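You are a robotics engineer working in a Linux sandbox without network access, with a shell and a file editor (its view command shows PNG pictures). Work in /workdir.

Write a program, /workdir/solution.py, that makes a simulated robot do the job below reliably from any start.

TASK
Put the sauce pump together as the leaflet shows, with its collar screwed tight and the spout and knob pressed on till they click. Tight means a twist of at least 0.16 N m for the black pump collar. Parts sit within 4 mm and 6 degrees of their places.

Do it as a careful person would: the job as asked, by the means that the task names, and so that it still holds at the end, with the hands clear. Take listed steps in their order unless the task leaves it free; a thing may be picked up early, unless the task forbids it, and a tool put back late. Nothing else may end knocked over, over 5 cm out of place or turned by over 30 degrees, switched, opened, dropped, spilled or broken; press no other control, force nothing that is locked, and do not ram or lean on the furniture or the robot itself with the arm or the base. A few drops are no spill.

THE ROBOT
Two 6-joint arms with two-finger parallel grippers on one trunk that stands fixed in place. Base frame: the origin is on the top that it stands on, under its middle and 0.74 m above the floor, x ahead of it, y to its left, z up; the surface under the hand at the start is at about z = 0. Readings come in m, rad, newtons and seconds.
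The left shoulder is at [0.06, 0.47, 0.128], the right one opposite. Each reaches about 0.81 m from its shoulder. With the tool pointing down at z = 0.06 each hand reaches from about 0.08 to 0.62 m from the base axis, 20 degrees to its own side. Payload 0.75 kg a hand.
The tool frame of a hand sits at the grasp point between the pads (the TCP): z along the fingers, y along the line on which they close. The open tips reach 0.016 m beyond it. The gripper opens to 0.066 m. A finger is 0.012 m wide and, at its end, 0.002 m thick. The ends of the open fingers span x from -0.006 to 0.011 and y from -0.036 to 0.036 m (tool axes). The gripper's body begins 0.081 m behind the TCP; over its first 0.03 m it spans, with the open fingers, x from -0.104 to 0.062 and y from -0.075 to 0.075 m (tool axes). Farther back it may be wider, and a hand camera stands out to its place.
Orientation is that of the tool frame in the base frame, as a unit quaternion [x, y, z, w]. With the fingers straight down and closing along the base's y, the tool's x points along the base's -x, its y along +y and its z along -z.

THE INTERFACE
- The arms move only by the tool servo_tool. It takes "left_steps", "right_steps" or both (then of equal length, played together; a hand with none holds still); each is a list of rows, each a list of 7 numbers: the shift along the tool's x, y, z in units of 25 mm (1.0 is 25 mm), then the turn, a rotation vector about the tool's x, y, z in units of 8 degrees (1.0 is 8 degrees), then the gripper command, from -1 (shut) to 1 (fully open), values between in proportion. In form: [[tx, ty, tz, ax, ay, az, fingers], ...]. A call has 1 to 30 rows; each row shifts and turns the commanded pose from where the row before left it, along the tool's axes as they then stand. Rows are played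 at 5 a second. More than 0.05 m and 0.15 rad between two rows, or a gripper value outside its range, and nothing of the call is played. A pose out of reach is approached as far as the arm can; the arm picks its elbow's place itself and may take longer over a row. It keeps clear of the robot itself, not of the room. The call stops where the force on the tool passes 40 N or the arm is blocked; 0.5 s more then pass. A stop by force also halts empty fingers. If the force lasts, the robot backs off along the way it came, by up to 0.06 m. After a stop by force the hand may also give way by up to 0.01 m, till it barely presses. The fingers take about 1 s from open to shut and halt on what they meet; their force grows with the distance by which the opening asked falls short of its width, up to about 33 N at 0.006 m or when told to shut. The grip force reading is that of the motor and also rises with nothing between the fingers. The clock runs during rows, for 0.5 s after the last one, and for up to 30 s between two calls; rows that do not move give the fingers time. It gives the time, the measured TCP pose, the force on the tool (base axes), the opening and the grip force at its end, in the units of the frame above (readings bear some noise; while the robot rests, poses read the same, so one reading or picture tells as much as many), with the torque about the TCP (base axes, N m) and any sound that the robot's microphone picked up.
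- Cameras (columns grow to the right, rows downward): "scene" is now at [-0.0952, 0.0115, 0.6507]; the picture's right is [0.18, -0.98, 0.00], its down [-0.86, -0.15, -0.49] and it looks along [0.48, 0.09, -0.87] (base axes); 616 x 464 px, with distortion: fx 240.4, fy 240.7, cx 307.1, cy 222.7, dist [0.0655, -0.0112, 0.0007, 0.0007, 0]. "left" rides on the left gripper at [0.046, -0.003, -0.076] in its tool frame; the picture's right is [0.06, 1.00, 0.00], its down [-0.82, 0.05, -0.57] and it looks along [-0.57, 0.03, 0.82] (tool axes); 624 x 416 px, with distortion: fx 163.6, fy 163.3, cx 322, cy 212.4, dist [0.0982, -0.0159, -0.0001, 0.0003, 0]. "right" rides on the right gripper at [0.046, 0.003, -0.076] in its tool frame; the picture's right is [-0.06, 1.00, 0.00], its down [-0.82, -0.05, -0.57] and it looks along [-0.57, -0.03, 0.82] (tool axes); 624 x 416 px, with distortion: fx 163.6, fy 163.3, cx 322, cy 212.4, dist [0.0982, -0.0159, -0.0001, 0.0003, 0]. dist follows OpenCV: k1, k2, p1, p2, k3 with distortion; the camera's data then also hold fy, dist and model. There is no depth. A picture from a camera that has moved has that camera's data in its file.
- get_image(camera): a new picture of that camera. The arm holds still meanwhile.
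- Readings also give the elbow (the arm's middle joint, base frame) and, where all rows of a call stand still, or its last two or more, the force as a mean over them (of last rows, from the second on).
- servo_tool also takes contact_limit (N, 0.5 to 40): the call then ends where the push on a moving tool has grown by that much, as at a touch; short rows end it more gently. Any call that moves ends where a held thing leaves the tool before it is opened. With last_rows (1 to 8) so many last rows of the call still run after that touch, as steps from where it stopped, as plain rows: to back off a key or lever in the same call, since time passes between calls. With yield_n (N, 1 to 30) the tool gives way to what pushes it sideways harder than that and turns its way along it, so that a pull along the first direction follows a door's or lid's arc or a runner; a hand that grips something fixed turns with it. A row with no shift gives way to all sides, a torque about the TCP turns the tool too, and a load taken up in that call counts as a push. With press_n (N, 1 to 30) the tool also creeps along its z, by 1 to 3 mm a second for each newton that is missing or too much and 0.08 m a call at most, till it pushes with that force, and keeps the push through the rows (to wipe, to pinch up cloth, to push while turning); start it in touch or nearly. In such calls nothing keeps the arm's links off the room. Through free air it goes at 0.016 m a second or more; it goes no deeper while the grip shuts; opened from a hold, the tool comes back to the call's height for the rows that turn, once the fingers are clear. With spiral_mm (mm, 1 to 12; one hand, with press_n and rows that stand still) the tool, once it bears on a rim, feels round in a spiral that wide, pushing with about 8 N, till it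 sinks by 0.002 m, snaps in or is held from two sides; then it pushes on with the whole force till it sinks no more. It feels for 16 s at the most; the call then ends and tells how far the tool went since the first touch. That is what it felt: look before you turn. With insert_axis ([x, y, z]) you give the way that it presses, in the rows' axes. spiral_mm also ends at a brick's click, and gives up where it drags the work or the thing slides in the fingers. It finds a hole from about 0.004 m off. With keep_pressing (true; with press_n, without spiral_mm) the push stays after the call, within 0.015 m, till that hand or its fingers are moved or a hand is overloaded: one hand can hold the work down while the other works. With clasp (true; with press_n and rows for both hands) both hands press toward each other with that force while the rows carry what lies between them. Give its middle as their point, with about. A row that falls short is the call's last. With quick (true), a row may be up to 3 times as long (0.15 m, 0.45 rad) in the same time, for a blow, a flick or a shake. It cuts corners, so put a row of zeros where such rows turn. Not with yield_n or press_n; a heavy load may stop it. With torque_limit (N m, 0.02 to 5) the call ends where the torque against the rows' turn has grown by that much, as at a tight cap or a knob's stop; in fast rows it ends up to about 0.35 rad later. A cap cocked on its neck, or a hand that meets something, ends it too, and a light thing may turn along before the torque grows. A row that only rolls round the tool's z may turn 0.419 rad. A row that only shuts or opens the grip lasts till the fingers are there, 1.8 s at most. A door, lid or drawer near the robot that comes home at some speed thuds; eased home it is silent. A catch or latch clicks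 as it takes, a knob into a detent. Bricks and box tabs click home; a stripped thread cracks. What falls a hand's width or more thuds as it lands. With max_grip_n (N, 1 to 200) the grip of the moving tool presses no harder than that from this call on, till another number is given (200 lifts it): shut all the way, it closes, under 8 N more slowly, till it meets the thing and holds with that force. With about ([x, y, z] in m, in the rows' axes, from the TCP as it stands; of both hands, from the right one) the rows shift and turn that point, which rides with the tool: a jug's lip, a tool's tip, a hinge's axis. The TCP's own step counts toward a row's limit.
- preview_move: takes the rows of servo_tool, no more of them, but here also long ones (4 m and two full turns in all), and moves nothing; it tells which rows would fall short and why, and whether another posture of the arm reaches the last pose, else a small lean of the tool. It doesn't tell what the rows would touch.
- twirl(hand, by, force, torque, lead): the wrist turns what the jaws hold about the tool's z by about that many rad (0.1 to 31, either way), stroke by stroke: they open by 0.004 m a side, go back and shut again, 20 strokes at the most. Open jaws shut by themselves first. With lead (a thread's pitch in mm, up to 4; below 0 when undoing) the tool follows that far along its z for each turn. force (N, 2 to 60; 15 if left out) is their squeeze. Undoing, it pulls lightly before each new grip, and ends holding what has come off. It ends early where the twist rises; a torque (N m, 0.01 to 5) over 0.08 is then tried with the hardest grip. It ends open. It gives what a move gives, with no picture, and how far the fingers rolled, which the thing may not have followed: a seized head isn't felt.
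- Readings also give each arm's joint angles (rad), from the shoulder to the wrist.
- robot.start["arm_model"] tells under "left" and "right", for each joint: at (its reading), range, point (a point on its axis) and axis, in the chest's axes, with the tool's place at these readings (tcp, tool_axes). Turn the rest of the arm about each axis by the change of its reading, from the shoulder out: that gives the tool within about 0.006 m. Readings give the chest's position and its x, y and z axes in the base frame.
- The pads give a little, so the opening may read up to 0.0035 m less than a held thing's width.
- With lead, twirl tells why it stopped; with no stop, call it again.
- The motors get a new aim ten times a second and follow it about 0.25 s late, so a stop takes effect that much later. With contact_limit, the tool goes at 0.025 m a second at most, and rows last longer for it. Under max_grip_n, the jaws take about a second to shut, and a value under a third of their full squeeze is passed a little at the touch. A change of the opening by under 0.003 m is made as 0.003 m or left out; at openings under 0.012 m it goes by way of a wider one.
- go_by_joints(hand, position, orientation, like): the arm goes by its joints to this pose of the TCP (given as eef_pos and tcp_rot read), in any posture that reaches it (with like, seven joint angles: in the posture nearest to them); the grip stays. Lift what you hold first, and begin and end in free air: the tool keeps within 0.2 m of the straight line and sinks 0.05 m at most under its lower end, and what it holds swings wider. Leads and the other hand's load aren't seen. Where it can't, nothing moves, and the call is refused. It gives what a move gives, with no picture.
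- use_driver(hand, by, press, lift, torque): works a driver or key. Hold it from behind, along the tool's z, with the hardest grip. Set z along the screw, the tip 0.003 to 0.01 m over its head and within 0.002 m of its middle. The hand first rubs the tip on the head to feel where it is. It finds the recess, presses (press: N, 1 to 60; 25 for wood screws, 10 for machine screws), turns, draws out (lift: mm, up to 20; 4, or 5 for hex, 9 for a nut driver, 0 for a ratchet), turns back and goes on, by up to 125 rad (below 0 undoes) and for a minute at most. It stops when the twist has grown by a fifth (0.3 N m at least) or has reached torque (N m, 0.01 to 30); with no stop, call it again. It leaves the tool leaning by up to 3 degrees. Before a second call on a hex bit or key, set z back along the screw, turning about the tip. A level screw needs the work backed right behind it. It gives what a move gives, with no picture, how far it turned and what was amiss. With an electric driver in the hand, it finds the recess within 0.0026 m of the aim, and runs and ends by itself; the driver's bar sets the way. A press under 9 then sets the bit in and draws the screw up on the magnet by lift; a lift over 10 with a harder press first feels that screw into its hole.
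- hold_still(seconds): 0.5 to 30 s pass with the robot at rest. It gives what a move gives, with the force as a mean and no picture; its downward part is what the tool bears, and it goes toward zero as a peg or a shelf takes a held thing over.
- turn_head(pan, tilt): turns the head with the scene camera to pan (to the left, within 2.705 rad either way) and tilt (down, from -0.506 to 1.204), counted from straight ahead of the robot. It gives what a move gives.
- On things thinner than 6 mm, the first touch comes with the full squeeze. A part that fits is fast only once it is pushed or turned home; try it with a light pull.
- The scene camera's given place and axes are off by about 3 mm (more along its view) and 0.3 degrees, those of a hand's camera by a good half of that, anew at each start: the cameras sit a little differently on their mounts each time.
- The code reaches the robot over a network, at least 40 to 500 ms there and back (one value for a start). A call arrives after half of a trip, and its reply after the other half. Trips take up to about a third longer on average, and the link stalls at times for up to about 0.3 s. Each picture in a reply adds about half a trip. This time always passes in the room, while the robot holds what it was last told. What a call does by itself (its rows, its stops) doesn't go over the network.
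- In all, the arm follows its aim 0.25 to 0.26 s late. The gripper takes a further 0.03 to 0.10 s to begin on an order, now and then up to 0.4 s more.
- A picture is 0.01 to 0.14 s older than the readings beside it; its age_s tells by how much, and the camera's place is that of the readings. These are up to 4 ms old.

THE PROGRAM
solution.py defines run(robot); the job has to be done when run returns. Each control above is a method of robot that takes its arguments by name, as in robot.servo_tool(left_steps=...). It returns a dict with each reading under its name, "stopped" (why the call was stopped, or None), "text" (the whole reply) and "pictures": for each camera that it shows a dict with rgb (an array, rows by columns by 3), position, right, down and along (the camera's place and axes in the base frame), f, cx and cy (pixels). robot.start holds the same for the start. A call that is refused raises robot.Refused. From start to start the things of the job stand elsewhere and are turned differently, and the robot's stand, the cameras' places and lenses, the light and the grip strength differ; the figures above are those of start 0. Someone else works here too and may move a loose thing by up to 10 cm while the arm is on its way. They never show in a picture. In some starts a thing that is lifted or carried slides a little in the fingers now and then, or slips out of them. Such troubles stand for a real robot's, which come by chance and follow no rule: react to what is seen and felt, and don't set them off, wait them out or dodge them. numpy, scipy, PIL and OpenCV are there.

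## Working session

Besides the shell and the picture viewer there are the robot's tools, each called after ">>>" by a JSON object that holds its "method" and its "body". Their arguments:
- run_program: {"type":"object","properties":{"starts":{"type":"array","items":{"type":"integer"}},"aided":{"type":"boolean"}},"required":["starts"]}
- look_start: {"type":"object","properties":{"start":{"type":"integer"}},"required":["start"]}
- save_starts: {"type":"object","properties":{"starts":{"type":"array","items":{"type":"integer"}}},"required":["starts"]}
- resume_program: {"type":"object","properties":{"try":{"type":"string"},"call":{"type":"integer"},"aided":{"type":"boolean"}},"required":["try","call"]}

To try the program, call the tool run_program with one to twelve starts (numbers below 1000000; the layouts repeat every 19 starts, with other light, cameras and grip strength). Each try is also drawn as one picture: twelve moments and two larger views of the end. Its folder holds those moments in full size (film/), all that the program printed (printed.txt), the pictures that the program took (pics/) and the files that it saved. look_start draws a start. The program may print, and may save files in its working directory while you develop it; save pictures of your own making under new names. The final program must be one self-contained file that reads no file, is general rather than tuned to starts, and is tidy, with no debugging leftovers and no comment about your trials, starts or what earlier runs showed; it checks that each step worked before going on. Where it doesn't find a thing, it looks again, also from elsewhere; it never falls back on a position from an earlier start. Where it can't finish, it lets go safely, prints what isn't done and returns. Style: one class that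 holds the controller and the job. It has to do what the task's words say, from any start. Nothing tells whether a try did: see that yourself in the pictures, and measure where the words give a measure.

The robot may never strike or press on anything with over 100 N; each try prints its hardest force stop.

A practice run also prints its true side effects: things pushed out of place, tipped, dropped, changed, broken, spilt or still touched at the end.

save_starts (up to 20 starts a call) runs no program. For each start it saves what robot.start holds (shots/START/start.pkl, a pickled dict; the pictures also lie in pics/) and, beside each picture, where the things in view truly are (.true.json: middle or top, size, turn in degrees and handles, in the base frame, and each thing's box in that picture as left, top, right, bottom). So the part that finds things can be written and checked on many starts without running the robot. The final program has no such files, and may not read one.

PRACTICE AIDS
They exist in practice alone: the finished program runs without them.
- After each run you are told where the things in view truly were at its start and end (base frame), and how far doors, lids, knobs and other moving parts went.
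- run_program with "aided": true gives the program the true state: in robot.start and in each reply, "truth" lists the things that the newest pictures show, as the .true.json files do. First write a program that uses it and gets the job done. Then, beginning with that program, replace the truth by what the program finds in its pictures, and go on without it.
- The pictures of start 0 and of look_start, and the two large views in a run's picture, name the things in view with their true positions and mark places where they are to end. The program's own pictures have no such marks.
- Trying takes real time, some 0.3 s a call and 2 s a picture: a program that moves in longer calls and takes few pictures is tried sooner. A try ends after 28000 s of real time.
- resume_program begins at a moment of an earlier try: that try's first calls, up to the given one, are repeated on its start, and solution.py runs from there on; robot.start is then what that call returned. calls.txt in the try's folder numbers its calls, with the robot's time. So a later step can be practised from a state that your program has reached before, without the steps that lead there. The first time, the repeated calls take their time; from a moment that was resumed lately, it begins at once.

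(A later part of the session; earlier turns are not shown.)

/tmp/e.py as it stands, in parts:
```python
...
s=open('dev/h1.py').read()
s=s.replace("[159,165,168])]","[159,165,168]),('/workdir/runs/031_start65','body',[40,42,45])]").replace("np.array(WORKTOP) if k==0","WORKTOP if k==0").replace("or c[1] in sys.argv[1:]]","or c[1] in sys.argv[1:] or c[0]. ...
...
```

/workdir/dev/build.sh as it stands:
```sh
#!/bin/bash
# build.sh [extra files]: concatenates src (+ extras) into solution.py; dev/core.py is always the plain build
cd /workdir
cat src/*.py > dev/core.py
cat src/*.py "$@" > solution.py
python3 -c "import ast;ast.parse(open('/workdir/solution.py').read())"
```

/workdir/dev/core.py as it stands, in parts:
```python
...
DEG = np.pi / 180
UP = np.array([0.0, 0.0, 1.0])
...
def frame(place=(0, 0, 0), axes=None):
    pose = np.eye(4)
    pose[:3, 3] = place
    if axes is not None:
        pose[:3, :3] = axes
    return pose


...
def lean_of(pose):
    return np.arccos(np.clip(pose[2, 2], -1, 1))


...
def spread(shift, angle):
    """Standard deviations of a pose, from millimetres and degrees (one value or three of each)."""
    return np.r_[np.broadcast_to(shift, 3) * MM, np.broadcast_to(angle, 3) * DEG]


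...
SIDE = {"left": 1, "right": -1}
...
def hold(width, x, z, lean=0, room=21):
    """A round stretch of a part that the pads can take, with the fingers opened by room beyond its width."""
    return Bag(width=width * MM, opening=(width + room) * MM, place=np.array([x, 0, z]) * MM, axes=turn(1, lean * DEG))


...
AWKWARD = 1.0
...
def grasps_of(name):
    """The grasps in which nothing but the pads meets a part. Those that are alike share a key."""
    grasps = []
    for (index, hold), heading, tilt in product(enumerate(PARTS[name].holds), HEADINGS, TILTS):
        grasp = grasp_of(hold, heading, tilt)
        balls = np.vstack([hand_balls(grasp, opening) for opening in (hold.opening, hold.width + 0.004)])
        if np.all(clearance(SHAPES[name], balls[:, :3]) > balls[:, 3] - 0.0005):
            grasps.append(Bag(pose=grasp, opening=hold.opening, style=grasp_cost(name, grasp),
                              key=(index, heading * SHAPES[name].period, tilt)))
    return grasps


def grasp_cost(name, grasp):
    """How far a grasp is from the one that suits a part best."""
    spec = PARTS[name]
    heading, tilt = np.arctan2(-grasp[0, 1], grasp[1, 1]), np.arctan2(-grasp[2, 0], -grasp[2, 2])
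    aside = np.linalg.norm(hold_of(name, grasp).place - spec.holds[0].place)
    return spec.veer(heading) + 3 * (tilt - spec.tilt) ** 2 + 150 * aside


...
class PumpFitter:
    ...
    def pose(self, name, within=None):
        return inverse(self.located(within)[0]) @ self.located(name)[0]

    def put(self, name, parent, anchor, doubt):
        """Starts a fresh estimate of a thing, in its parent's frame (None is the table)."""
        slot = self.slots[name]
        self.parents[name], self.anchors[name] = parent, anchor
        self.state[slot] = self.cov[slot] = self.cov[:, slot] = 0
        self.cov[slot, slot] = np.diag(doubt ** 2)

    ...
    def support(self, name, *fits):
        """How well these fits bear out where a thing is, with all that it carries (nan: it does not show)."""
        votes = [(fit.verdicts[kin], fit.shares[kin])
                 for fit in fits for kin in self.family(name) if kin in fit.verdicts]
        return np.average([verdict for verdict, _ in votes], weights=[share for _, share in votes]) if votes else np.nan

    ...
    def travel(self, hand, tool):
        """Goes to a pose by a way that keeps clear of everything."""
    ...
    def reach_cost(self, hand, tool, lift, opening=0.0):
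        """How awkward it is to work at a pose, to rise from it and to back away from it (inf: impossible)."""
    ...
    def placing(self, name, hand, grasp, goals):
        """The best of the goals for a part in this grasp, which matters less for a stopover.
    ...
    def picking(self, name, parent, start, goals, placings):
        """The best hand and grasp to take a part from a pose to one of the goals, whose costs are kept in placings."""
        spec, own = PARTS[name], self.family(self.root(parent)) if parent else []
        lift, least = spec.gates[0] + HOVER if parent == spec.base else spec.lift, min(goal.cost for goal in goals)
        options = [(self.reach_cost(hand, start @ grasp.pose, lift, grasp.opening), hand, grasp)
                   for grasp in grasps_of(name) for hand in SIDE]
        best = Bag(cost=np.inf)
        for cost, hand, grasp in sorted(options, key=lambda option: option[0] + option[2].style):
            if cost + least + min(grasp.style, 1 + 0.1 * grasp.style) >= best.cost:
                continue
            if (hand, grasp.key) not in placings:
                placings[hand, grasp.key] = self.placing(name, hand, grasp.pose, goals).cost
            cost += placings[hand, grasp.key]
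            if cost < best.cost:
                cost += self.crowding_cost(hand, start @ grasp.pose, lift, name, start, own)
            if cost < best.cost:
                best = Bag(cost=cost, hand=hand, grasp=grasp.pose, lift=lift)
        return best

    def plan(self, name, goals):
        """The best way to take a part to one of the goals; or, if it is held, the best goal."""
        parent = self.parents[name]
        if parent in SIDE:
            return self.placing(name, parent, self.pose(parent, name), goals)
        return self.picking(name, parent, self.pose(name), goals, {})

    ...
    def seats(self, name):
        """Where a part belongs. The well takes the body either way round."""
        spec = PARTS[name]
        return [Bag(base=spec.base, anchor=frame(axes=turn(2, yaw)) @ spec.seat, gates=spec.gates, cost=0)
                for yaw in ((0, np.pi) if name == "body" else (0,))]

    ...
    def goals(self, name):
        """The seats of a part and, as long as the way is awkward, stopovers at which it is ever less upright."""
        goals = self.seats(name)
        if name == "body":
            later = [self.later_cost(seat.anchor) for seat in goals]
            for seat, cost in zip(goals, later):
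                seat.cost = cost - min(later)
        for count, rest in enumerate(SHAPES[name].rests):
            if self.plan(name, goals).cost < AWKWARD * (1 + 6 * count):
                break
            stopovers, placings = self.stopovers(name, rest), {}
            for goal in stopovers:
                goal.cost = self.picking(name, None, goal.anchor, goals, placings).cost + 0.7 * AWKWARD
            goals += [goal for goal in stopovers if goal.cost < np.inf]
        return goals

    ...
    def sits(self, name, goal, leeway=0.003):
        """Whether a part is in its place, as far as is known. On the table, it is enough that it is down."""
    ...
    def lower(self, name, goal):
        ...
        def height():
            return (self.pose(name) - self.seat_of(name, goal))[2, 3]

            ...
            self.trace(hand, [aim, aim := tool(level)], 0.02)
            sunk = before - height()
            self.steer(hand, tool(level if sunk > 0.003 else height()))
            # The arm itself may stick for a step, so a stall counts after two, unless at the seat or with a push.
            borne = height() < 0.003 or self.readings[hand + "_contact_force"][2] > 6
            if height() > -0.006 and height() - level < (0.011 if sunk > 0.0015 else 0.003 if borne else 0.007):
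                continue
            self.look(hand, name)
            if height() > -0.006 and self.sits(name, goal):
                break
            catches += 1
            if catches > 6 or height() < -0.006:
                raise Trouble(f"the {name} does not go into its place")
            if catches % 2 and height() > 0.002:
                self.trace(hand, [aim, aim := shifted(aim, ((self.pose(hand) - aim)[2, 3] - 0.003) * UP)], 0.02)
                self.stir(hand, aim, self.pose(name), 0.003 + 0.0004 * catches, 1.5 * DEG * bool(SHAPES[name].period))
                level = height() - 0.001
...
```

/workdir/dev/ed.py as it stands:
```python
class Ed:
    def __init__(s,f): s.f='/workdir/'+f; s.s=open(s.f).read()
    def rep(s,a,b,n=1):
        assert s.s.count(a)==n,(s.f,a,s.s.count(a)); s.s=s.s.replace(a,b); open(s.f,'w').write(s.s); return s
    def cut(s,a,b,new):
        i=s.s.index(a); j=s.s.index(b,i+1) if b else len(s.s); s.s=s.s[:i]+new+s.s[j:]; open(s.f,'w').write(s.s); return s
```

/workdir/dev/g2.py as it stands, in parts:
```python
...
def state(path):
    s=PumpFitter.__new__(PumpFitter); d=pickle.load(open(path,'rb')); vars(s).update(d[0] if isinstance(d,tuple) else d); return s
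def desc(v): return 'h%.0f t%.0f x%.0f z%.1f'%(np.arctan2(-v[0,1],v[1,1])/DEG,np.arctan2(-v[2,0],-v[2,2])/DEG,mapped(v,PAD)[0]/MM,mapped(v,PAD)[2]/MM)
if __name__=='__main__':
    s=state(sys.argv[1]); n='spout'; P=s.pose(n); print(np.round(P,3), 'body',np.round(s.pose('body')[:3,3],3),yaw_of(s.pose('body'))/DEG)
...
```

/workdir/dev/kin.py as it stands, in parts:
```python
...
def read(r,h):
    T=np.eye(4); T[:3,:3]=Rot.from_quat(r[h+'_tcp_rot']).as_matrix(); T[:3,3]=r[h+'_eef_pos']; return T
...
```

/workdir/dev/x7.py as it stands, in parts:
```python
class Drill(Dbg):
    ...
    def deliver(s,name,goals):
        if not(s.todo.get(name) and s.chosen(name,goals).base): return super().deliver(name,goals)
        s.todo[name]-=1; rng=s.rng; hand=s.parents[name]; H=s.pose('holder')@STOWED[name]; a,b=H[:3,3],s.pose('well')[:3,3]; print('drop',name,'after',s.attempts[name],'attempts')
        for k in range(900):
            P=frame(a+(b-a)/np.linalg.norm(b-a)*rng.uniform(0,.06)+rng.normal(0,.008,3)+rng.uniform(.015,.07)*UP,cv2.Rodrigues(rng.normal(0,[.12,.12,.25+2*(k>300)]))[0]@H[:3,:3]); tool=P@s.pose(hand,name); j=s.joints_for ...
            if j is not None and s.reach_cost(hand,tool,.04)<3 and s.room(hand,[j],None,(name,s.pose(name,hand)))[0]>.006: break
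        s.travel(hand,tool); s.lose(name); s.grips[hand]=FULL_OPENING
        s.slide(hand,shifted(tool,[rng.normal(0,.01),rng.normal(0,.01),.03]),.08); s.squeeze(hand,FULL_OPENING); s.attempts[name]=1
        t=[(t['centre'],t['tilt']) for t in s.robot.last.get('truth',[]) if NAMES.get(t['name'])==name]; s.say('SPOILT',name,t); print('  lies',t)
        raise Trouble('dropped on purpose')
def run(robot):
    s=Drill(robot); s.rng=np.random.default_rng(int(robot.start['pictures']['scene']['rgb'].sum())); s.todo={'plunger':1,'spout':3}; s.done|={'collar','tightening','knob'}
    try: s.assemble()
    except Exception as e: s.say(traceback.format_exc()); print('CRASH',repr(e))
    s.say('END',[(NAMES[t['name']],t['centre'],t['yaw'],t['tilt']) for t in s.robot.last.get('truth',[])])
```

```bash
cd /workdir && cat src/e_vision.py
```

```text
    # ----------------------------------------------------------------------------------- vision

    def shoot(self, camera):
        view = picture(camera, self.listen(self.robot.get_image(camera=camera))["pictures"][camera])
        if camera in SIDE:
            self.follow(camera, view.read @ inverse(self.anchors[view.eye]))
            view.mask = finger_mask(view, self.pose(view.eye, camera), self.readings[camera + "_gripper_width"])
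        else:
            self.anchors[view.eye] = view.read
        view.balls = np.vstack([self.balls(hand, self.joints[hand]) for hand in SIDE if hand != camera])
        return view

    def balls(self, hand, joints, opening=None):
        opening = self.readings[hand + "_gripper_width"] if opening is None else opening
        return np.vstack([hand_balls(self.true_tool(hand, joints)[0], opening), arm_balls(hand, joints)])

    def in_sight(self, view, points, state=None, but=()):
        """Whether each point (base frame) shows in the picture, with nothing known in front of it."""
        camera = self.located(view.eye, state)[0]
        eye, local = camera[:3, 3], mapped(inverse(camera), points)
        seen = (local[:, 2] > 0.015) & (np.hypot(local[:, 0], local[:, 1]) < 1.9 * local[:, 2])
        seen &= sample(view.mask, pixels(view, local), cv2.INTER_NEAREST, COVERED) != COVERED
        for name in (*self.known(), None):
            if name not in but and seen.any():
                back = inverse(self.located(name, state)[0])
                seen[seen] = ~blocked(SHAPES[name or "stand"], mapped(back, points[seen]), mapped(back, eye))
        rays, centres = points[seen] - eye, view.balls[:, :3] - eye
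        lengths = np.linalg.norm(rays, axis=1)[:, None]
        along = (rays / lengths @ centres.T).clip(0, lengths)
        aside = (centres ** 2).sum(1) - 2 * along * (rays / lengths @ centres.T) + along ** 2
        seen[seen] = (aside > view.balls[:, 3] ** 2).all(1)
        return seen

    def marks(self, view, names, state):
        """The points on these things' edges that should show in the picture."""
        eye, count, parts = self.located(view.eye, state)[0][:3, 3], 10, []
        for index, name in enumerate(names):
            pose = self.located(name, state)[0]
            points, steps = edge_points(SHAPES[name], mapped(inverse(pose), eye), count)
            parts.append((points, steps, np.full(len(points), index), mapped(pose, points)))
        points, steps, owners, world = map(np.concatenate, zip(*parts))
        seen = self.in_sight(view, world, state)
        return Bag(names=names, points=points[seen], steps=steps[seen], owners=owners[seen],
                   edges=np.flatnonzero(seen) // count)

    def projected(self, view, marks, state):
        """Where the marks show, their normals and weights, and how they move with their things' poses."""
        camera, camera_rates = self.located(view.eye, state)
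        located = [self.located(name, state) for name in marks.names]
        poses = np.array([inverse(camera) @ pose for pose, _ in located])
        axes = poses[marks.owners, :3, :3]
        local = np.einsum("nij,nj->ni", axes, marks.points) + poses[marks.owners, :3, 3]
        places = pixels(view, local)
        slopes = np.stack([pixels(view, local + 1e-5 * axes[..., k]) - places for k in range(3)], -1) / 1e-5
        along = np.einsum("nij,nj->ni", slopes, marks.steps)
        lengths = np.linalg.norm(along, axis=1) + 1e-9
        return Bag(places=places, normals=along[:, ::-1] * [1, -1] / lengths[:, None],
                   weights=np.minimum(lengths / 4, 1), scales=view.focal[0] / np.linalg.norm(local, axis=1),
                   slopes=np.concatenate([slopes, np.cross(marks.points[:, None], slopes)], -1),
                   rates=np.array([adjoint(inverse(pose)) @ (rates - camera_rates) for pose, rates in located]))

    def guesses(self, view, marks, cov):
        """Changes of the state, as likely as cov says, that lay the marks on edges of the picture."""
        shown = self.projected(view, marks, self.state)
        values, vectors = np.linalg.eigh(cov)
        root = vectors * np.sqrt(values.clip(0))
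        moves = np.einsum("nij,njk->nik", shown.slopes, (shown.rates @ root)[marks.owners])
        basis = np.linalg.eigh(np.einsum("n,nij,nik->jk", shown.weights, moves, moves, optimize=True))[1][:, :-8:-1]
        moves = (moves @ basis).astype(np.float32)
        squares = (moves ** 2).sum(1)
        reach = np.sqrt(shown.weights @ squares ** 2 / (shown.weights @ squares + 1e-9)) + 1e-3
        if reach.max() < 1.3:
            return []
        crowd = self.random.normal(0, 1.3, (2500, len(reach))) * (reach > 0.5)
        pull = 0.004 * np.sqrt(shown.weights.sum())
        for blur in (4, 2.5, 2.5, 1.5, 1.5, 1, 1):
            if blur > 1.5 * reach.max():
                continue
            places = shown.places.astype(np.float32) + np.tensordot(crowd.astype(np.float32), moves, (1, 2))
            scores = edge_match(view, blur, places, shown.normals) @ shown.weights - pull * (crowd ** 2).sum(1)
            best = distinct(crowd * reach, scores, 1.3 * blur, 30)
            leaders, crowd = crowd[best], np.repeat(crowd[best], 30, axis=0)
            crowd += self.random.normal(size=crowd.shape) * np.minimum(0.5 * blur / reach, 0.4) * (reach > 0.5)
            crowd[::30] = leaders
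        return list(leaders[:5] @ (root @ basis).T)

    def refined(self, view, names, cov, step, wide=2.0):
        """Fits the things to the picture's edges from a guessed step of the state (an iterated Kalman update)."""
        marks = self.marks(view, names, self.state + step)
        count, edges = len(names), np.unique(marks.edges, return_inverse=True)[1]
        member = np.eye(count)[marks.owners]
        same_edge = np.eye(edges.max(initial=0) + 1)[edges]
        gain, shares, surety = np.zeros((6 * count, 6 * count)), np.zeros(count), np.zeros(count)
        pulls = np.zeros(6 * count)
        rates = np.zeros((6 * count, len(step)))
        for width in (wide, 0.65 * wide, 0.8, 0.8) if len(edges) else ():
            shown = self.projected(view, marks, self.state + step)
            rates = shown.rates.reshape(6 * count, -1)
            slopes = np.einsum("nk,ni,nij->nkj", member, shown.normals, shown.slopes).reshape(len(edges), -1)
            peaks = edge_peaks(view, shown.places, shown.normals, 2.5 * width + 1)
            prior, start = rates @ cov @ rates.T, slopes @ (rates @ step)
            bias = 0.25 ** 2 + (shown.scales * np.array([SHAPES[name].blur for name in names])[marks.owners]) ** 2
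            offsets = np.zeros(len(edges))
            for _ in range(4):
                found, sure = nearest_edges(peaks, offsets, width)
                weights = shown.weights * sure / (0.7 * width) ** 2
                # The points of one edge share an error of the model, so they count as less than their sum.
                shared = same_edge.T @ (slopes * weights[:, None])
                total = same_edge.T @ weights + same_edge.sum(0) / (same_edge.T @ bias)
                weighted = weights[:, None] * (slopes - same_edge @ (shared / total[:, None]))
                information = weighted.T @ slopes
                solved = np.linalg.solve(np.eye(6 * count) + information @ prior,
                                         np.c_[weighted.T @ (found + start), information])
                pulls, gain = solved[:, 0], solved[:, 1:]
                offsets = slopes @ (prior @ pulls) - start
            step = cov @ (rates.T @ pulls)
            shares, surety = member.T @ shown.weights, member.T @ (shown.weights * sure)
        strain = pulls @ rates @ step
        return Bag(step=step, cov=cov, rates=rates, gain=gain, score=(surety - 0.35 * shares).sum() - 0.15 * strain,
                   shares=dict(zip(names, shares)), sure=dict(zip(names, surety / (shares + 1e-9))))

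    def fitted(self, view, names, cov):
        marks = self.marks(view, names, self.state)
        steps = [np.zeros_like(self.state)] + (self.guesses(view, marks, cov) if len(marks.points) > 8 else [])
        return max((self.refined(view, names, cov, step) for step in steps), key=lambda fit: fit.score)

    def accept(self, fit):
        spill = fit.cov @ fit.rates.T
        cov = fit.cov - spill @ fit.gain @ spill.T
        self.state, self.cov = self.state + fit.step, (cov + cov.T) / 2

    def hue(self, view, name, state, unseen=0):
        """How well the picture's colours suit a thing: from -1 to 1, or unseen where they do not show."""
        pose, camera, votes = self.located(name, state)[0], self.located(view.eye, state)[0], [[], []]
        for colour, sign, points, inner in SHAPES[name].spots:
            points = mapped(pose, points)
            seen = self.in_sight(view, points, state, [name] * int(inner))
            if seen.mean() > 0.3:
                places = pixels(view, mapped(inverse(camera), points[seen]))
                votes[sign < 0].append(sign * sample(colour_map(view, colour), places).mean())
        return min(np.mean(votes[0] or unseen), min(votes[1], default=1) + 0.5)

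    def judged(self, view, fit):
        """Adds to a fit, for each thing that shows enough of itself, how surely it is there (0 to 1)."""
        fit.verdicts = {name: sure + 0.3 * min(self.hue(view, name, self.state + fit.step), 0) * SHAPES[name].vivid
                        for name, sure in fit.sure.items() if fit.shares[name] > 6}
        return fit

    def support(self, name, *fits):
        """How well these fits bear out where a thing is, with all that it carries (nan: it does not show)."""
        votes = [(fit.verdicts[kin], fit.shares[kin])
                 for fit in fits for kin in self.family(name) if kin in fit.verdicts]
        return np.average([verdict for verdict, _ in votes], weights=[share for _, share in votes]) if votes else np.nan

    def refitted(self, view, fit, name):
        """The fit, or a clearly better one in which this thing has moved, or has swung between the pads."""
        start = anchor = self.anchors[name]
        for swing in SWINGS if self.parents[name] == self.parents[view.eye] in SIDE else [0]:
            if not swing or self.support(name, fit) < CERTAIN + 0.04:
                self.anchors[name] = frame(PAD, turn(1, swing)) @ frame(-PAD) @ start
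                other = self.judged(view, self.fitted(view, self.known(), self.loosened(name)))
                if (other.score > fit.score + 2 + 0.04 * sum(other.shares[kin] for kin in self.family(name))
                        and not self.support(name, other) < self.support(name, fit) + 0.03):
                    fit, anchor = other, self.anchors[name]
        self.anchors[name] = anchor
        return fit

    def look(self, camera, *watched):
        """Takes a picture and learns from it; watched things are also sought a little way off."""
        view = self.shoot(camera)
        names, view.verdicts = self.known(), {}
        if not names:
            return view
        fit = self.judged(view, self.fitted(view, names, self.cov))
        for name in watched:
            # What has been fitted stays put, and what should be hidden must not be drawn onto other edges.
            if (name in names and name not in self.done
                    and (self.parents[name] == camera or self.support(name, fit) >= 0)):
                fit = self.refitted(view, fit, name)
        view.verdicts, view.shares = fit.verdicts, fit.shares
        trusted = [name for name in names if view.verdicts.get(name, 0) > SURE]
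        for name in trusted:
            self.merits[name] = max(self.merits[name], view.verdicts[name])
        if trusted:
            self.accept(self.refined(view, trusted, fit.cov, fit.step))
        if camera not in SIDE:
            poses = {name: self.pose(name, view.eye) for name in names if view.verdicts.get(name, 1) > SURE}
            self.album.append(Bag(read=view.read, tones=view.tones, poses=poses))
        return view

    def news(self, view, name):
        """Marks as stale what the picture shares with those that the head took before this thing was lost,
        but for the thing itself. In a copy (its rest), the edges of known things are stale too."""
        change = np.full(view.mask.shape, 99, np.float32)
        for old in self.album:
            if name in old.poses and np.allclose(old.read, view.read, atol=3e-4):
                difference = np.abs(cv2.GaussianBlur(view.tones - old.tones, (0, 0), 0.8)).mean(2)
                difference = cv2.GaussianBlur(difference, (0, 0), 1.5)
                skin = np.vstack([mapped(old.poses[kin], SHAPES[kin].skin)
                                  for kin in self.family(name) if kin in old.poses])
                cv2.fillPoly(difference, [cv2.convexHull(pixels(view, skin).round().astype(np.int32))], 99)
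                change = np.minimum(change, difference)
        view.mask[cv2.dilate(change, np.ones((7, 7))) < 5] = STALE
        view.maps.clear()
        lines = np.zeros_like(view.mask)
        for known in self.known():
            marks = self.marks(view, [known], self.state)
            ends = [pixels(view, mapped(self.pose(known, view.eye), marks.points + share * marks.steps))
                    for share in (-0.5, 0.5)]
            cv2.polylines(lines, np.stack(ends, 1).round().astype(np.int32), False, STALE, 2)
        view.rest = Bag(**{**vars(view), "mask": np.where(view.mask, view.mask, lines), "maps": {}})
        return view

    def sightings(self, view, root, rest, near):
        """Poses on the table at which a thing, resting in this way, would best explain the picture."""
        camera = self.pose(view.eye)
        eye, back = camera[:3, 3], inverse(camera).astype(np.float32)
        family = [(SHAPES[name], rest @ self.pose(name, root)) for name in self.family(root)]
        skin = np.vstack([mapped(pose, model.skin) for model, pose in family])
        foot, top, size = skin[:, 2].min(), skin[:, 2].max(), np.abs(skin[:, :2]).max()
        blur = 1.5 if size < 0.15 else 2.5
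        pace = 2.3 * blur * (eye[2] + 0.03) / view.focal[0]
        spots = np.mgrid[-0.4:0.8:pace, -0.7:0.7:pace, :1].reshape(3, -1).T
        spots = spots[np.linalg.norm(spots[:, :2] - near[:2], axis=1) < near[2]]
        spots = spots[self.in_sight(view, spots + (foot + 0.01) * UP, but=self.family(root))
                      | self.in_sight(view, spots + top * UP, but=self.family(root))]
        spots = spots[self.gap(spots + (foot + 0.02) * UP, self.family(root)) > 0.008]
        if not len(spots):
            return []
        bearings = np.arctan2(*(spots - eye).T[1::-1])
        distance = np.median(np.linalg.norm((spots - eye)[:, :2], axis=1))
        period = 2 * np.pi if len(family) > 1 or abs(rest[2, 2]) < 0.99 else SHAPES[root].period
        rows = []
        for aspect in np.arange(0, period + 1e-3, min(pace / size, 15 * DEG)):
            local_eye = turn(2, -aspect) @ [-distance, 0, eye[2]]
            cos, sin = (wave(bearings + aspect).astype(np.float32)[:, None] for wave in (np.cos, np.sin))

            def shown(points):
                x, y, z = points.T.astype(np.float32)
                world = np.stack([cos * x - sin * y, sin * x + cos * y, z + 0 * cos], -1)
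                return pixels(view, mapped(back, world + spots[:, None].astype(np.float32)))

            def facing(points):
                return ~np.any([blocked(model, mapped(inverse(pose), points), mapped(inverse(pose), local_eye))
                                for model, pose in family], axis=0)

            edges = [(mapped(pose, points), steps @ pose[:3, :3].T) for model, pose in family
                     for points, steps in [edge_points(model, mapped(inverse(pose), local_eye), 8)]]
            points, steps = map(np.vstack, zip(*edges))
            lengths = np.cumsum(np.linalg.norm(steps, axis=1) * facing(points))
            chosen = np.searchsorted(lengths, (np.arange(48) + 0.5) / 48 * lengths[-1])
            places = shown(points[chosen])
            along = shown(points[chosen] + steps[chosen]) - places
            normals = along[..., ::-1] * [1, -1] / (np.linalg.norm(along, axis=-1, keepdims=True) + 1e-6)
            scores = edge_match(view, blur, places, normals).mean(1) * blur / 1.5
            for colour, sign, points, inner in SHAPES[root].spots:
                points = mapped(rest, points)
                points = points[inner | facing(points)]
                votes = sign * sample(colour_map(view, colour), shown(points)).mean(1) if len(points) else -sign
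                scores += 0.06 * (1 + SHAPES[root].vivid) * (votes - 1)
            best = np.argsort(-scores)[:40]
            rows.append(np.c_[scores[best], spots[best, :2], bearings[best] + aspect])
        rows = np.vstack(rows)
        keys = np.c_[rows[:, 1:3] / pace, 4 * np.cos(rows[:, 3]) * (period > 0), 4 * np.sin(rows[:, 3]) * (period > 0)]
        rows = rows[distinct(keys, rows[:, 0], 1.6, 20)]
        return [(None, frame((x, y, 0), turn(2, yaw)) @ rest) for _, x, y, yaw in rows]

    def possible(self, name, pose):
        """Whether a thing could have this pose without being sunk in others or passing through their walls."""
        skin, family = mapped(pose, SHAPES[name].skin), self.family(name)
        walled = [blocked(SHAPES[other], points, points.mean(0)).mean() for other in self.known() if other not in family
                  for points in [mapped(inverse(self.pose(other)), skin)]]
        return self.gap(skin, family).min() > -0.006 and max(walled, default=0) < 0.15

    def candidates(self, view, name, places, doubt):
        """Fits a thing to the picture from each of these places (parent, anchor), and gives its merit there."""
        saved, family, model, rows = self.snapshot(), self.family(name), SHAPES[name], []
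        for parent, anchor in places:
            for wide in (2.0 + 2 * (name == "leaflet"), 1.5):
                self.put(name, parent, anchor, spread(0, 0))
                fit = self.refined(view, family, self.loosened(name, doubt), 0 * self.state, wide)
                anchor = anchor @ twist(fit.step[self.slots[name]])
            sure = sum(fit.sure[kin] * fit.shares[kin] for kin in family) / (sum(fit.shares.values()) + 2)
            hue = self.hue(view, name, self.state + fit.step, -model.vivid) if model.spots else 1
            if parent or self.possible(name, anchor):
                rows.append(Bag(merit=sure + 0.15 * (1 + model.vivid) * (hue - 1),
                                parent=parent, anchor=anchor, doubt=doubt, view=view))
        self.restore(saved)
        return sorted(rows, key=lambda row: -row.merit)

    def adopt(self, name, found):
        """Takes a candidate as the place of a thing on the table."""
        self.merits[name] = found.merit
        self.put(name, None, found.anchor, spread(0, 0))
        self.accept(self.refined(found.view, self.family(name), self.loosened(name), 0 * self.state))

    def find(self, view, name):
        """Seeks a thing on the table, round its last place and the same way round if it had one.
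        If it is not found, all stays as it was."""
        trace = self.traces.get(name)
        if trace is None:
            places = self.sightings(view, name, np.eye(4), WORKTOP)
        else:
            places = self.sightings(view, name, shifted(trace, trace[:3, 3] * [-1, -1, 0]), (*trace[:2, 3], 0.14))
            places = [place for place in places if name not in TWO_FACED or place[1][:3, 0] @ trace[:3, 0] > 0]
        for found in self.candidates(view, name, places, NUDGE)[:1]:
            if found.merit > max(FOUND, self.merits[name]):
                self.adopt(name, found)

    def turn_round(self, view, name):
        """Corrects a thing that a close picture shows to stand the other way round."""
        kept, turned = (self.candidates(view, name, [(None, self.pose(name) @ frame(axes=turn(2, yaw)))], NUDGE)
                        for yaw in (0, np.pi))
        if kept and turned and turned[0].merit > max(LIKELY, kept[0].merit + 0.06):
            self.adopt(name, turned[0])

    def rummage(self, views, name, centre):
        """Poses round a centre, any way up on whatever is there, that suit all the pictures best (a random search)."""
        model = SHAPES[name]
        grid = np.moveaxis(np.mgrid[-0.24:0.24:0.004, -0.24:0.24:0.004, 0:0.2:0.004], 0, -1) + [*centre[:2], 0]
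        solid = self.gap(grid.reshape(-1, 3), self.family(name)).reshape(grid.shape[:3]) < 0.002
        heights = np.float32((solid * grid[..., 2]).max(2).T)
        offsets = np.linalg.norm(model.skin - model.middle, axis=1)
        skin = np.float32(model.skin[distinct(model.skin, offsets, offsets.max() / 4, 40)])
        axes = np.float32(Rotation.from_quat(self.random.normal(size=(120000, 4))).as_matrix())
        axes = axes[np.arccos(axes[:, 2, 2].clip(-1, 1)) < max(map(lean_of, model.rests)) + 1]
        places = np.float32(self.random.uniform(-0.11, 0.11, (len(axes), 3)) + [*centre[:2], 0] - axes @ model.middle)
        points = skin @ axes.swapaxes(1, 2) + places[:, None]
        below = sample(heights, (points - grid[0, 0, 0])[..., :2] / 0.004, cv2.INTER_NEAREST)
        places[:, 2] += (below - points[..., 2]).max(1)
        for blur, kept in (3, 400), (2, 150), (2, 60), (1.5, 30), (1, 20), (1, 6):
            scores = np.concatenate([
                np.mean([rod_match(view.rest, self.pose(view.eye), model, *batch, blur) for view in views], axis=0)
                for batch in zip(np.array_split(axes, len(axes) // 2000), np.array_split(places, len(axes) // 2000))])
            scores += 30 * np.minimum((axes[:, 2] @ skin.T).min(1) + places[:, 2] + 0.003, 0)
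            best = np.argsort(-scores)[:6000]
            best = np.repeat(best[distinct(pose_keys(model, axes[best], places[best]), scores[best], 1, kept)], 100)
            noise = self.random.normal(size=(len(best), 6)) * spread(1.3 * blur, 4 * blur)
            noise[::100] = 0
            turned = axes[best] @ Rotation.from_rotvec(noise[:, 3:]).as_matrix()
            axes, places = np.float32(turned), np.float32(places[best] + noise[:, :3]
                                                          + (axes[best] - turned) @ model.middle)
        return [frame(place, Rotation.from_matrix(axes).as_matrix()) for place, axes in zip(places[::100], axes[::100])]

    def leads(self, views, name, near):
        """The likeliest places of a lost thing: in a place made for it, straight below or just above where it was,
        lying any way up on the table, or on or against something else."""
        model, trace, view = SHAPES[name], self.traces[name], views[-1]
        homes = [(seat.base, seat.anchor) for seat in self.seats(name)] if name in PARTS else []
        homes += [("holder", STOWED[name])] if name in STOWED else []
        groups = [([(base, anchor)], MISFIT) for base, anchor in homes if base in self.known()]
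        groups.append(([(None, shifted(trace, -fall * UP)) for fall in np.arange(-0.024, trace[2, 3], 0.012)], TUMBLE))
        for rest in model.rests:
            places = self.sightings(view, name, rest, near)
            groups += [(places, SETTLE), (places, TUMBLE)] if name in PARTS else [(places, NUDGE)]
        leads = [lead for group in groups for lead in self.candidates(view, name, *group)[:3]]
        centres = [trace[:2, 3] if near is WORKTOP else near[:2]]
        centres += [self.pose(ledge)[:2, 3] for ledge in ("holder", "well") if ledge in self.known()]
        centres = [centres[index] for index in distinct(np.array(centres), -np.arange(len(centres)), 0.04, 3)]
        return sorted(leads, key=lambda lead: -lead.merit)[:12] + [
            Bag(parent=None, anchor=pose, doubt=TUMBLE, view=view) for centre in centres if name in PARTS
            for pose in self.rummage(views, name, centre) if self.possible(name, pose)]

    def weigh(self, views, name, lead):
        """Fits a thing to several pictures, beginning at a lead, and notes how well they all bear it out."""
        saved, family = self.snapshot(), self.family(name)
        self.put(name, lead.parent, lead.anchor, spread(0, 0))
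        self.cov = self.loosened(name, lead.doubt)
        self.accept(self.refined(lead.view, family, self.cov, 0 * self.state))
        for view in views[::-1]:
            if view is not lead.view:
                self.accept(self.fitted(view, family, self.cov))
        fits = [self.judged(view, self.refined(view, family, 0 * self.cov, 0 * self.state, 1.0)) for view in views]
        shares = np.minimum([sum(fit.shares.values()) for fit in fits], 30)
        lead.pose, lead.outcome, lead.shown = self.pose(name), self.snapshot(), (shares > 12).sum()
        skin = mapped(lead.pose, SHAPES[name].skin)
        afloat = 0 if lead.parent else abs(np.minimum(self.gap(skin, family), skin[:, 2]).min())
        lead.middle = skin.mean(0)
        # Things seldom rest aslant, and what did not fall far still lies the same way up.
        trace = self.traces[name]
        same = abs(lean_of(lead.pose) - lean_of(trace)) < 15 * DEG and (trace - lead.pose)[2, 3] < 0.03
        rough = [rod_match(view.rest, self.pose(view.eye), SHAPES[name], lead.pose[None, :3, :3],
                           lead.pose[None, :3, 3], 1) for view in views]
        lead.rough = shares @ np.ravel(rough) / (shares.sum() + 6)
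        lead.merit = (shares @ np.nan_to_num([self.support(name, fit) for fit in fits]) / (shares.sum() + 6)
                      + 0.15 * (lead.rough - 0.4)
                      - 20 * max(afloat - 0.004, 0) - 0.04 * (lead.doubt is TUMBLE) + 0.04 * same)
        self.restore(saved)

    def ranked(self, views, name, leads):
        """The leads that all these pictures bear out best, without doubles."""
        for lead in leads:
            self.weigh(views, name, lead)
        poses = np.array([lead.pose for lead in leads])
        keys = pose_keys(SHAPES[name], poses[:, :3, :3], poses[:, :3, 3])
        return [leads[index] for index in distinct(keys, np.array([lead.merit for lead in leads]), 1, 6)]

    def gap(self, points, but=()):
        """How far each point lies from the things (all but these) and from the robot's stand."""
        return np.min([clearance(SHAPES[name or "stand"], mapped(inverse(self.pose(name)), points))
                       for name in (*self.known(), None) if name is None or name not in but], axis=0)
```

```bash
cd /workdir && rm -rf dev/src_042 && cp -r src dev/src_042 && python3 - <<'E'
exec(open('dev/ed.py').read())
Ed('src/d_filter.py').rep('''def grasp_cost(name, grasp):''','''def off_table(grasp, pose):
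    """A grasp of a part at this pose, drawn back a little where the fingertips would touch the table."""
    depth = (grasp.balls @ np.r_[pose[2, :3], -1]).min() + pose[2, 3]
    return grasp if depth > 0 else Bag(**{**vars(grasp), "pose": grasp.pose @ frame(max(depth, -0.003) * UP)})


def grasp_cost(name, grasp):''').rep('''Bag(pose=grasp, opening=hold.opening, style''','''Bag(pose=grasp, opening=hold.opening, balls=balls, style''')
Ed('src/g_plan.py').rep('''        options = [(self.reach_cost(hand, start @ grasp.pose, lift, grasp.opening), hand, grasp)
                   for grasp in grasps_of(name) for hand in SIDE]''','''        options = [(self.reach_cost(hand, start @ grasp.pose, lift, grasp.opening), hand, grasp)
                   for grasp in (off_table(grasp, start) for grasp in grasps_of(name)) for hand in SIDE]''').rep('''        """The seats of a part and, as long as the way is awkward, stopovers at which it is ever less upright."""
        goals = self.seats(name)''','''        """The seats of a part and, as long as the way is awkward, stopovers at which it is ever less upright.
        With each attempt, a stopover has to promise more."""
        goals, toll = self.seats(name), 0.7 * AWKWARD * self.attempts[name]''').rep('''placings).cost + 0.7 * AWKWARD''','''placings).cost + toll''')
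Ed('src/h_steps.py').rep('''            if height() > -0.006 and self.sits(name, goal):''','''            if (height() > -0.006 or goal.base is None) and self.sits(name, goal):''')
Ed('src/e_vision.py').rep('''        lead.rough = shares @ np.ravel(rough) / (shares.sum() + 6)
        lead.merit = (shares @ np.nan_to_num([self.support(name, fit) for fit in fits]) / (shares.sum() + 6)
                      + 0.15 * (lead.rough - 0.4)
                      - 20''','''        marks = np.nan_to_num([self.support(name, fit) for fit in fits]) + 0.15 * np.ravel(rough)
        lead.merit = (shares @ marks / (shares.sum() + 6) - 0.06
                      - 20''')
E
sed -i 's/lead\.rough/0/; s/l\.rough/0/' dev/h4.py; grep -n rough dev/h4.py; cat src/*.py > dev/core.py; cat > dev/g3.py <<'E'
exec(open('/workdir/dev/g2.py').read().split('if __name__')[0])
def route(s,n):
    out=[]; t=time.time(); s.attempts[n]=2
    for k in range(4):
        G=s.goals(n); w=s.plan(n,G); s.attempts[n]+=1
        if w.cost==np.inf: out.append('NONE'); break
        g=s.placing(n,w.hand,w.grasp,G); out.append('%s %s %.1f->%s %s l%.0f'%(w.hand[0],desc(w.grasp),w.cost,g.base,np.round(g.anchor[:2,3],2),lean_of(g.anchor)/DEG))
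        if g.base: break
        s.put(n,None,g.anchor,spread(0,0))
    return ' | '.join(out)+'  %.0fs'%(time.time()-t)
def case(p): return p,route(state('runs/'+p+'.pkl'),'spout')
if __name__=='__main__':
    from multiprocessing import Pool
    with Pool(2) as p:
        for o in p.imap(case,sys.argv[1:]): print(*o,flush=True)
E
python3 dev/g3.py 042_start17/state261 042_start10/state220 042_start10/state288 042_start10/state437 042_start7/state352 042_start7/state258
```

```text
multiprocessing.pool.RemoteTraceback: 
"""
Traceback (most recent call last):
  File "/workdir/dev/g3.py", line 11, in case
    def case(p): return p,route(state('runs/'+p+'.pkl'),'spout')
                          ~~~~~^^^^^^^^^^^^^^^^^^^^^^^^^^^^^^^^^
  File "/workdir/dev/g3.py", line 5, in route
    G=s.goals(n); w=s.plan(n,G); s.attempts[n]+=1
  File "<string>", line 1575, in goals
  File "<string>", line 1470, in plan
KeyError: 'spout'
"""

The above exception was the direct cause of the following exception:

Traceback (most recent call last):
  File "/workdir/dev/g3.py", line 15, in <module>
    for o in p.imap(case,sys.argv[1:]): print(*o,flush=True)
             ~~~~~~^^^^^^^^^^^^^^^^^^^
KeyError: 'spout'
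```

```bash
cd /workdir && sed -i 's/out=\[\]; t=time.time(); s.attempts\[n\]=2/out=[]; t=time.time(); s.attempts[n]=2; s.parents.setdefault(n,None)/' dev/g3.py && python3 dev/g3.py 042_start17/state261 042_start10/state220 042_start10/state288 042_start10/state437 042_start7/state352 042_start7/state258
```

```text
042_start17/state261 r h-162 t132 x25 z22.4 11.5->None [ 0.22 -0.26] l90 | r h180 t-7 x24 z23.7 4.9->None [ 0.24 -0.26] l0 | r h165 t15 x0 z15.0 0.1->body [0.03 0.  ] l0  91s
042_start10/state220 r h-162 t147 x25 z22.4 11.0->None [ 0.24 -0.26] l90 | r h-0 t8 x24 z23.7 5.3->None [ 0.24 -0.26] l0 | r h15 t30 x0 z15.0 0.5->body [0.03 0.  ] l0  89s
042_start10/state288 l h180 t15 x25 z23.1 5.8->body [0.03 0.  ] l0  32s
042_start10/state437 l h180 t-0 x24 z23.2 7.8->body [0.03 0.  ] l0  58s
042_start7/state352 l h0 t-7 x24 z23.6 4.4->None [0.24 0.24] l0 | l h180 t23 x0 z15.0 0.1->body [0.03 0.  ] l0  32s
042_start7/state258 r h-162 t-18 x24 z22.4 8.1->None [ 0.32 -0.3 ] l90 | r h-180 t0 x24 z23.5 5.1->None [ 0.24 -0.26] l0 | r h15 t15 x0 z15.0 0.1->body [0.03 0.  ] l0  114s
```

```bash
cd /workdir && python3 - <<'E'
exec(open('dev/ed.py').read())
Ed('dev/x7.py').rep("""        s.travel(hand,tool); s.lose""","""        else: tool=s.pose(hand)
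        s.travel(hand,tool); s.lose""").rep("s.todo={'plunger':1,'spout':3}","s.todo={'spout':3}")
E
dev/build.sh dev/tools.py dev/dbg.py dev/x7.py
```

```text
(no output)
```

>>> {"method": "run_program", "body": {"starts": [7,10,17,1,2,5], "aided": true}}

```text
start 7: the program ran to its end; ended at 1090 s after 286 calls; force stops 0; side effects: none; picture: runs/043_start7/film.png
truly, at the start (base frame, m): steel sauce well middle [0.385, -0.052, 0.048], turned -90.0 degrees; pump body middle [0.372, 0.228, 0.057], turned 61.0 degrees; pump lid middle [0.199, 0.21, 0.012], turned 129.0 degrees; pump plunger middle [0.424, -0.227, 0.078], turned -68.0 degrees; black pump collar middle [0.208, -0.185, 0.01], turned 14.0 degrees; pump spout middle [0.456, -0.308, 0.05], turned -68.0 degrees; red pump knob middle [0.249, -0.103, 0.014], turned -169.0 degrees; pump parts holder middle [0.435, -0.255, 0.026], turned -68.0 degrees; leaflet middle [0.605, 0.025, 0.133], turned -90.0 degrees
truly, at the end (base frame, m): steel sauce well middle [0.385, -0.052, 0.048], turned -90.0 degrees; pump body middle [0.386, -0.053, 0.069], turned -89.0 degrees; pump lid middle [0.385, -0.052, 0.1], turned -90.0 degrees; pump plunger middle [0.385, -0.022, 0.098], turned 65.0 degrees; black pump collar middle [0.208, -0.185, 0.01], turned 14.0 degrees; pump spout middle [0.485, -0.207, 0.026], turned 0.0 degrees; red pump knob middle [0.249, -0.103, 0.014], turned -169.0 degrees; pump parts holder middle [0.435, -0.255, 0.026], turned -69.0 degrees
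Setback: the body has slipped out of the fingers
Setback: the plunger has slid too far in the fingers
Setback: the plunger is not where it was expected
drop spout after 1 attempts
  lies [([0.485, -0.207, 0.026], 95)]
Setback: dropped on purpose
Setback: neither hand can take the spout to its place
Setback: neither hand can take the spout to its place
Setback: neither hand can take the spout to its place
Setback: neither hand can take the spout to its place
Setback: neither hand can take the spout to its place
Setback: neither hand can take the spout to its place
Setback: neither hand can take the spout to its place
Setback: neither hand can take the spout to its place
Setback: neither hand can take the spout to its place
Setback: neither hand can take the spout to its place
Not done: spout

start 10: the program ran to its end; ended at 1260 s after 424 calls; force stops 0; side effects: none; picture: runs/043_start10/film.png
truly, at the start (base frame, m): steel sauce well middle [0.434, 0.018, 0.048], turned -151.0 degrees; pump body middle [0.25, 0.077, 0.057], turned 55.0 degrees; pump lid middle [0.404, 0.236, 0.012], turned -14.0 degrees; pump plunger middle [0.436, -0.138, 0.078], turned -69.0 degrees; black pump collar middle [0.297, -0.022, 0.01], turned -122.0 degrees; pump spout middle [0.468, -0.219, 0.05], turned -69.0 degrees; red pump knob middle [0.414, -0.32, 0.014], turned 160.0 degrees; pump parts holder middle [0.447, -0.166, 0.026], turned -69.0 degrees; leaflet middle [0.647, 0.057, 0.133], turned -88.0 degrees
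truly, at the end (base frame, m): steel sauce well middle [0.434, 0.018, 0.048], turned -151.0 degrees; pump body middle [0.433, 0.018, 0.069], turned 29.0 degrees; pump lid middle [0.434, 0.018, 0.1], turned 29.0 degrees; pump plunger middle [0.406, 0.003, 0.098], turned -62.0 degrees; black pump collar middle [0.297, -0.022, 0.01], turned -122.0 degrees; pump spout middle [0.493, 0.05, 0.128], turned 28.0 degrees; red pump knob middle [0.414, -0.32, 0.014], turned 160.0 degrees
drop spout after 1 attempts
  lies [([0.532, -0.171, 0.007], 90)]
Setback: dropped on purpose
drop spout after 2 attempts
  lies [([0.473, -0.164, 0.082], 21)]
Setback: dropped on purpose
drop spout after 3 attempts
  lies [([0.521, -0.147, 0.007], 90)]
Setback: dropped on purpose
The pump is assembled.

start 17: the program ran to its end; ended at 1207 s after 414 calls; force stops 0; side effects: none; picture: runs/043_start17/film.png
truly, at the start (base frame, m): steel sauce well middle [0.312, 0.019, 0.048], turned 129.0 degrees; pump body middle [0.432, 0.195, 0.057], turned 94.0 degrees; pump lid middle [0.236, 0.253, 0.012], turned -110.0 degrees; pump plunger middle [0.46, -0.119, 0.078], turned -82.0 degrees; black pump collar middle [0.306, -0.254, 0.01], turned 140.0 degrees; pump spout middle [0.472, -0.205, 0.05], turned -82.0 degrees; red pump knob middle [0.174, -0.007, 0.014], turned -28.0 degrees; end fork middle [0.23, -1.038, 0.016], turned -90.0 degrees; pump parts holder middle [0.464, -0.148, 0.026], turned -82.0 degrees; leaflet middle [0.644, -0.066, 0.133], turned -97.0 degrees
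truly, at the end (base frame, m): steel sauce well middle [0.312, 0.019, 0.048], turned 129.0 degrees; pump body middle [0.312, 0.02, 0.069], turned -51.0 degrees; pump lid middle [0.312, 0.019, 0.1], turned -51.0 degrees; pump plunger middle [0.293, 0.044, 0.098], turned -51.0 degrees; black pump collar middle [0.306, -0.254, 0.01], turned 140.0 degrees; pump spout middle [0.356, -0.033, 0.128], turned -51.0 degrees; red pump knob middle [0.174, -0.007, 0.014], turned -28.0 degrees
drop spout after 1 attempts
  lies [([0.478, -0.171, 0.049], 1)]
Setback: dropped on purpose
drop spout after 2 attempts
  lies [([0.453, -0.196, 0.039], 58)]
Setback: dropped on purpose
drop spout after 3 attempts
  lies [([0.373, -0.214, 0.007], 90)]
Setback: dropped on purpose
Setback: the spout has slid in the fingers
Setback: the spout has slipped out of the fingers
The pump is assembled.

start 1: the program ran to its end; ended at 1115 s after 385 calls; force stops 0; side effects: none; picture: runs/043_start1/film.png
truly, at the start (base frame, m): steel sauce well middle [0.204, -0.043, 0.048], turned 78.0 degrees; pump body middle [0.44, 0.164, 0.057], turned 164.0 degrees; pump lid middle [0.176, 0.174, 0.012], turned 158.0 degrees; pump plunger middle [0.478, -0.255, 0.078], turned -111.0 degrees; black pump collar middle [0.226, -0.184, 0.01], turned -142.0 degrees; pump spout middle [0.447, -0.337, 0.05], turned -111.0 degrees; red pump knob middle [0.325, -0.012, 0.014], turned 33.0 degrees; pump parts holder middle [0.467, -0.283, 0.026], turned -111.0 degrees; leaflet middle [0.625, 0.028, 0.133], turned -90.0 degrees
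truly, at the end (base frame, m): steel sauce well middle [0.204, -0.043, 0.048], turned 78.0 degrees; pump body middle [0.204, -0.042, 0.069], turned -102.0 degrees; pump lid middle [0.203, -0.043, 0.1], turned -102.0 degrees; pump plunger middle [0.211, -0.013, 0.098], turned -58.0 degrees; black pump collar middle [0.226, -0.184, 0.01], turned -142.0 degrees; pump spout middle [0.191, -0.109, 0.128], turned -100.0 degrees; red pump knob middle [0.325, -0.012, 0.014], turned 33.0 degrees; pump parts holder middle [0.463, -0.284, 0.026], turned -112.0 degrees
drop spout after 1 attempts
  lies [([0.399, -0.332, 0.007], 90)]
Setback: dropped on purpose
drop spout after 3 attempts
  lies [([0.436, -0.307, 0.041], 90)]
Setback: dropped on purpose
Setback: neither hand can take the spout to its place
drop spout after 3 attempts
  lies [([0.425, -0.174, 0.013], 177)]
Setback: dropped on purpose
The pump is assembled.

start 2: the program ran to its end; ended at 985 s after 330 calls; force stops 0; side effects: none; picture: runs/043_start2/film.png
truly, at the start (base frame, m): steel sauce well middle [0.362, 0.013, 0.048], turned -162.0 degrees; pump body middle [0.381, 0.271, 0.057], turned -13.0 degrees; pump lid middle [0.126, 0.048, 0.012], turned 92.0 degrees; pump plunger middle [0.379, -0.189, 0.078], turned -116.0 degrees; black pump collar middle [0.213, -0.196, 0.01], turned 39.0 degrees; pump spout middle [0.34, -0.268, 0.05], turned -116.0 degrees; red pump knob middle [0.127, -0.121, 0.014], turned 91.0 degrees; pump parts holder middle [0.365, -0.216, 0.026], turned -116.0 degrees; leaflet middle [0.588, -0.015, 0.133], turned -95.0 degrees
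truly, at the end (base frame, m): steel sauce well middle [0.362, 0.013, 0.048], turned -162.0 degrees; pump body middle [0.363, 0.013, 0.069], turned 18.0 degrees; pump lid middle [0.363, 0.014, 0.1], turned 18.0 degrees; pump plunger middle [0.333, 0.003, 0.098], turned -101.0 degrees; black pump collar middle [0.213, -0.196, 0.01], turned 39.0 degrees; pump spout middle [0.428, 0.034, 0.128], turned 18.0 degrees; red pump knob middle [0.127, -0.121, 0.014], turned 91.0 degrees; pump parts holder middle [0.364, -0.219, 0.026], turned -116.0 degrees
drop spout after 1 attempts
  lies [([0.354, -0.262, 0.038], 22)]
Setback: dropped on purpose
drop spout after 2 attempts
  lies [([0.262, -0.134, 0.007], 90)]
Setback: dropped on purpose
drop spout after 2 attempts
  lies [([0.301, -0.236, 0.007], 90)]
Setback: dropped on purpose
The pump is assembled.

start 5: the program ran to its end; ended at 1539 s after 581 calls; force stops 1, the hardest at 42 N; side effects: none; picture: runs/043_start5/film.png
truly, at the start (base frame, m): steel sauce well middle [0.171, 0.046, 0.048], turned 171.0 degrees; pump body middle [0.317, 0.197, 0.057], turned -95.0 degrees; pump lid middle [0.052, 0.288, 0.012], turned -21.0 degrees; pump plunger middle [0.292, -0.205, 0.078], turned -66.0 degrees; black pump collar middle [0.084, -0.199, 0.01], turned 17.0 degrees; pump spout middle [0.327, -0.285, 0.05], turned -66.0 degrees; red pump knob middle [0.167, -0.326, 0.014], turned 2.0 degrees; leaflet middle [0.481, 0.003, 0.133], turned -88.0 degrees; pump parts holder middle [0.304, -0.232, 0.026], turned -66.0 degrees
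truly, at the end (base frame, m): steel sauce well middle [0.171, 0.046, 0.048], turned 171.0 degrees; pump body middle [0.17, 0.048, 0.069], turned -9.0 degrees; pump lid middle [0.17, 0.047, 0.1], turned -10.0 degrees; pump plunger middle [0.14, 0.053, 0.098], turned -12.0 degrees; black pump collar middle [0.084, -0.199, 0.01], turned 17.0 degrees; pump spout middle [0.237, 0.036, 0.128], turned -11.0 degrees; red pump knob middle [0.182, -0.381, 0.014], turned 2.0 degrees; pump parts holder middle [0.302, -0.233, 0.026], turned -67.0 degrees
Setback: the plunger has slid in the fingers
Setback: the plunger has slid in the fingers
Setback: the plunger has slid in the fingers
Setback: the plunger has slid in the fingers
Setback: the plunger has slid in the fingers
drop spout after 1 attempts
  lies [([0.259, -0.297, 0.007], 90)]
Setback: dropped on purpose
drop spout after 8 attempts
  lies [([0.348, -0.233, 0.102], 7)]
Setback: dropped on purpose
drop spout after 3 attempts
  lies [([0.309, -0.174, 0.116], 10)]
Setback: dropped on purpose
The pump is assembled.
```

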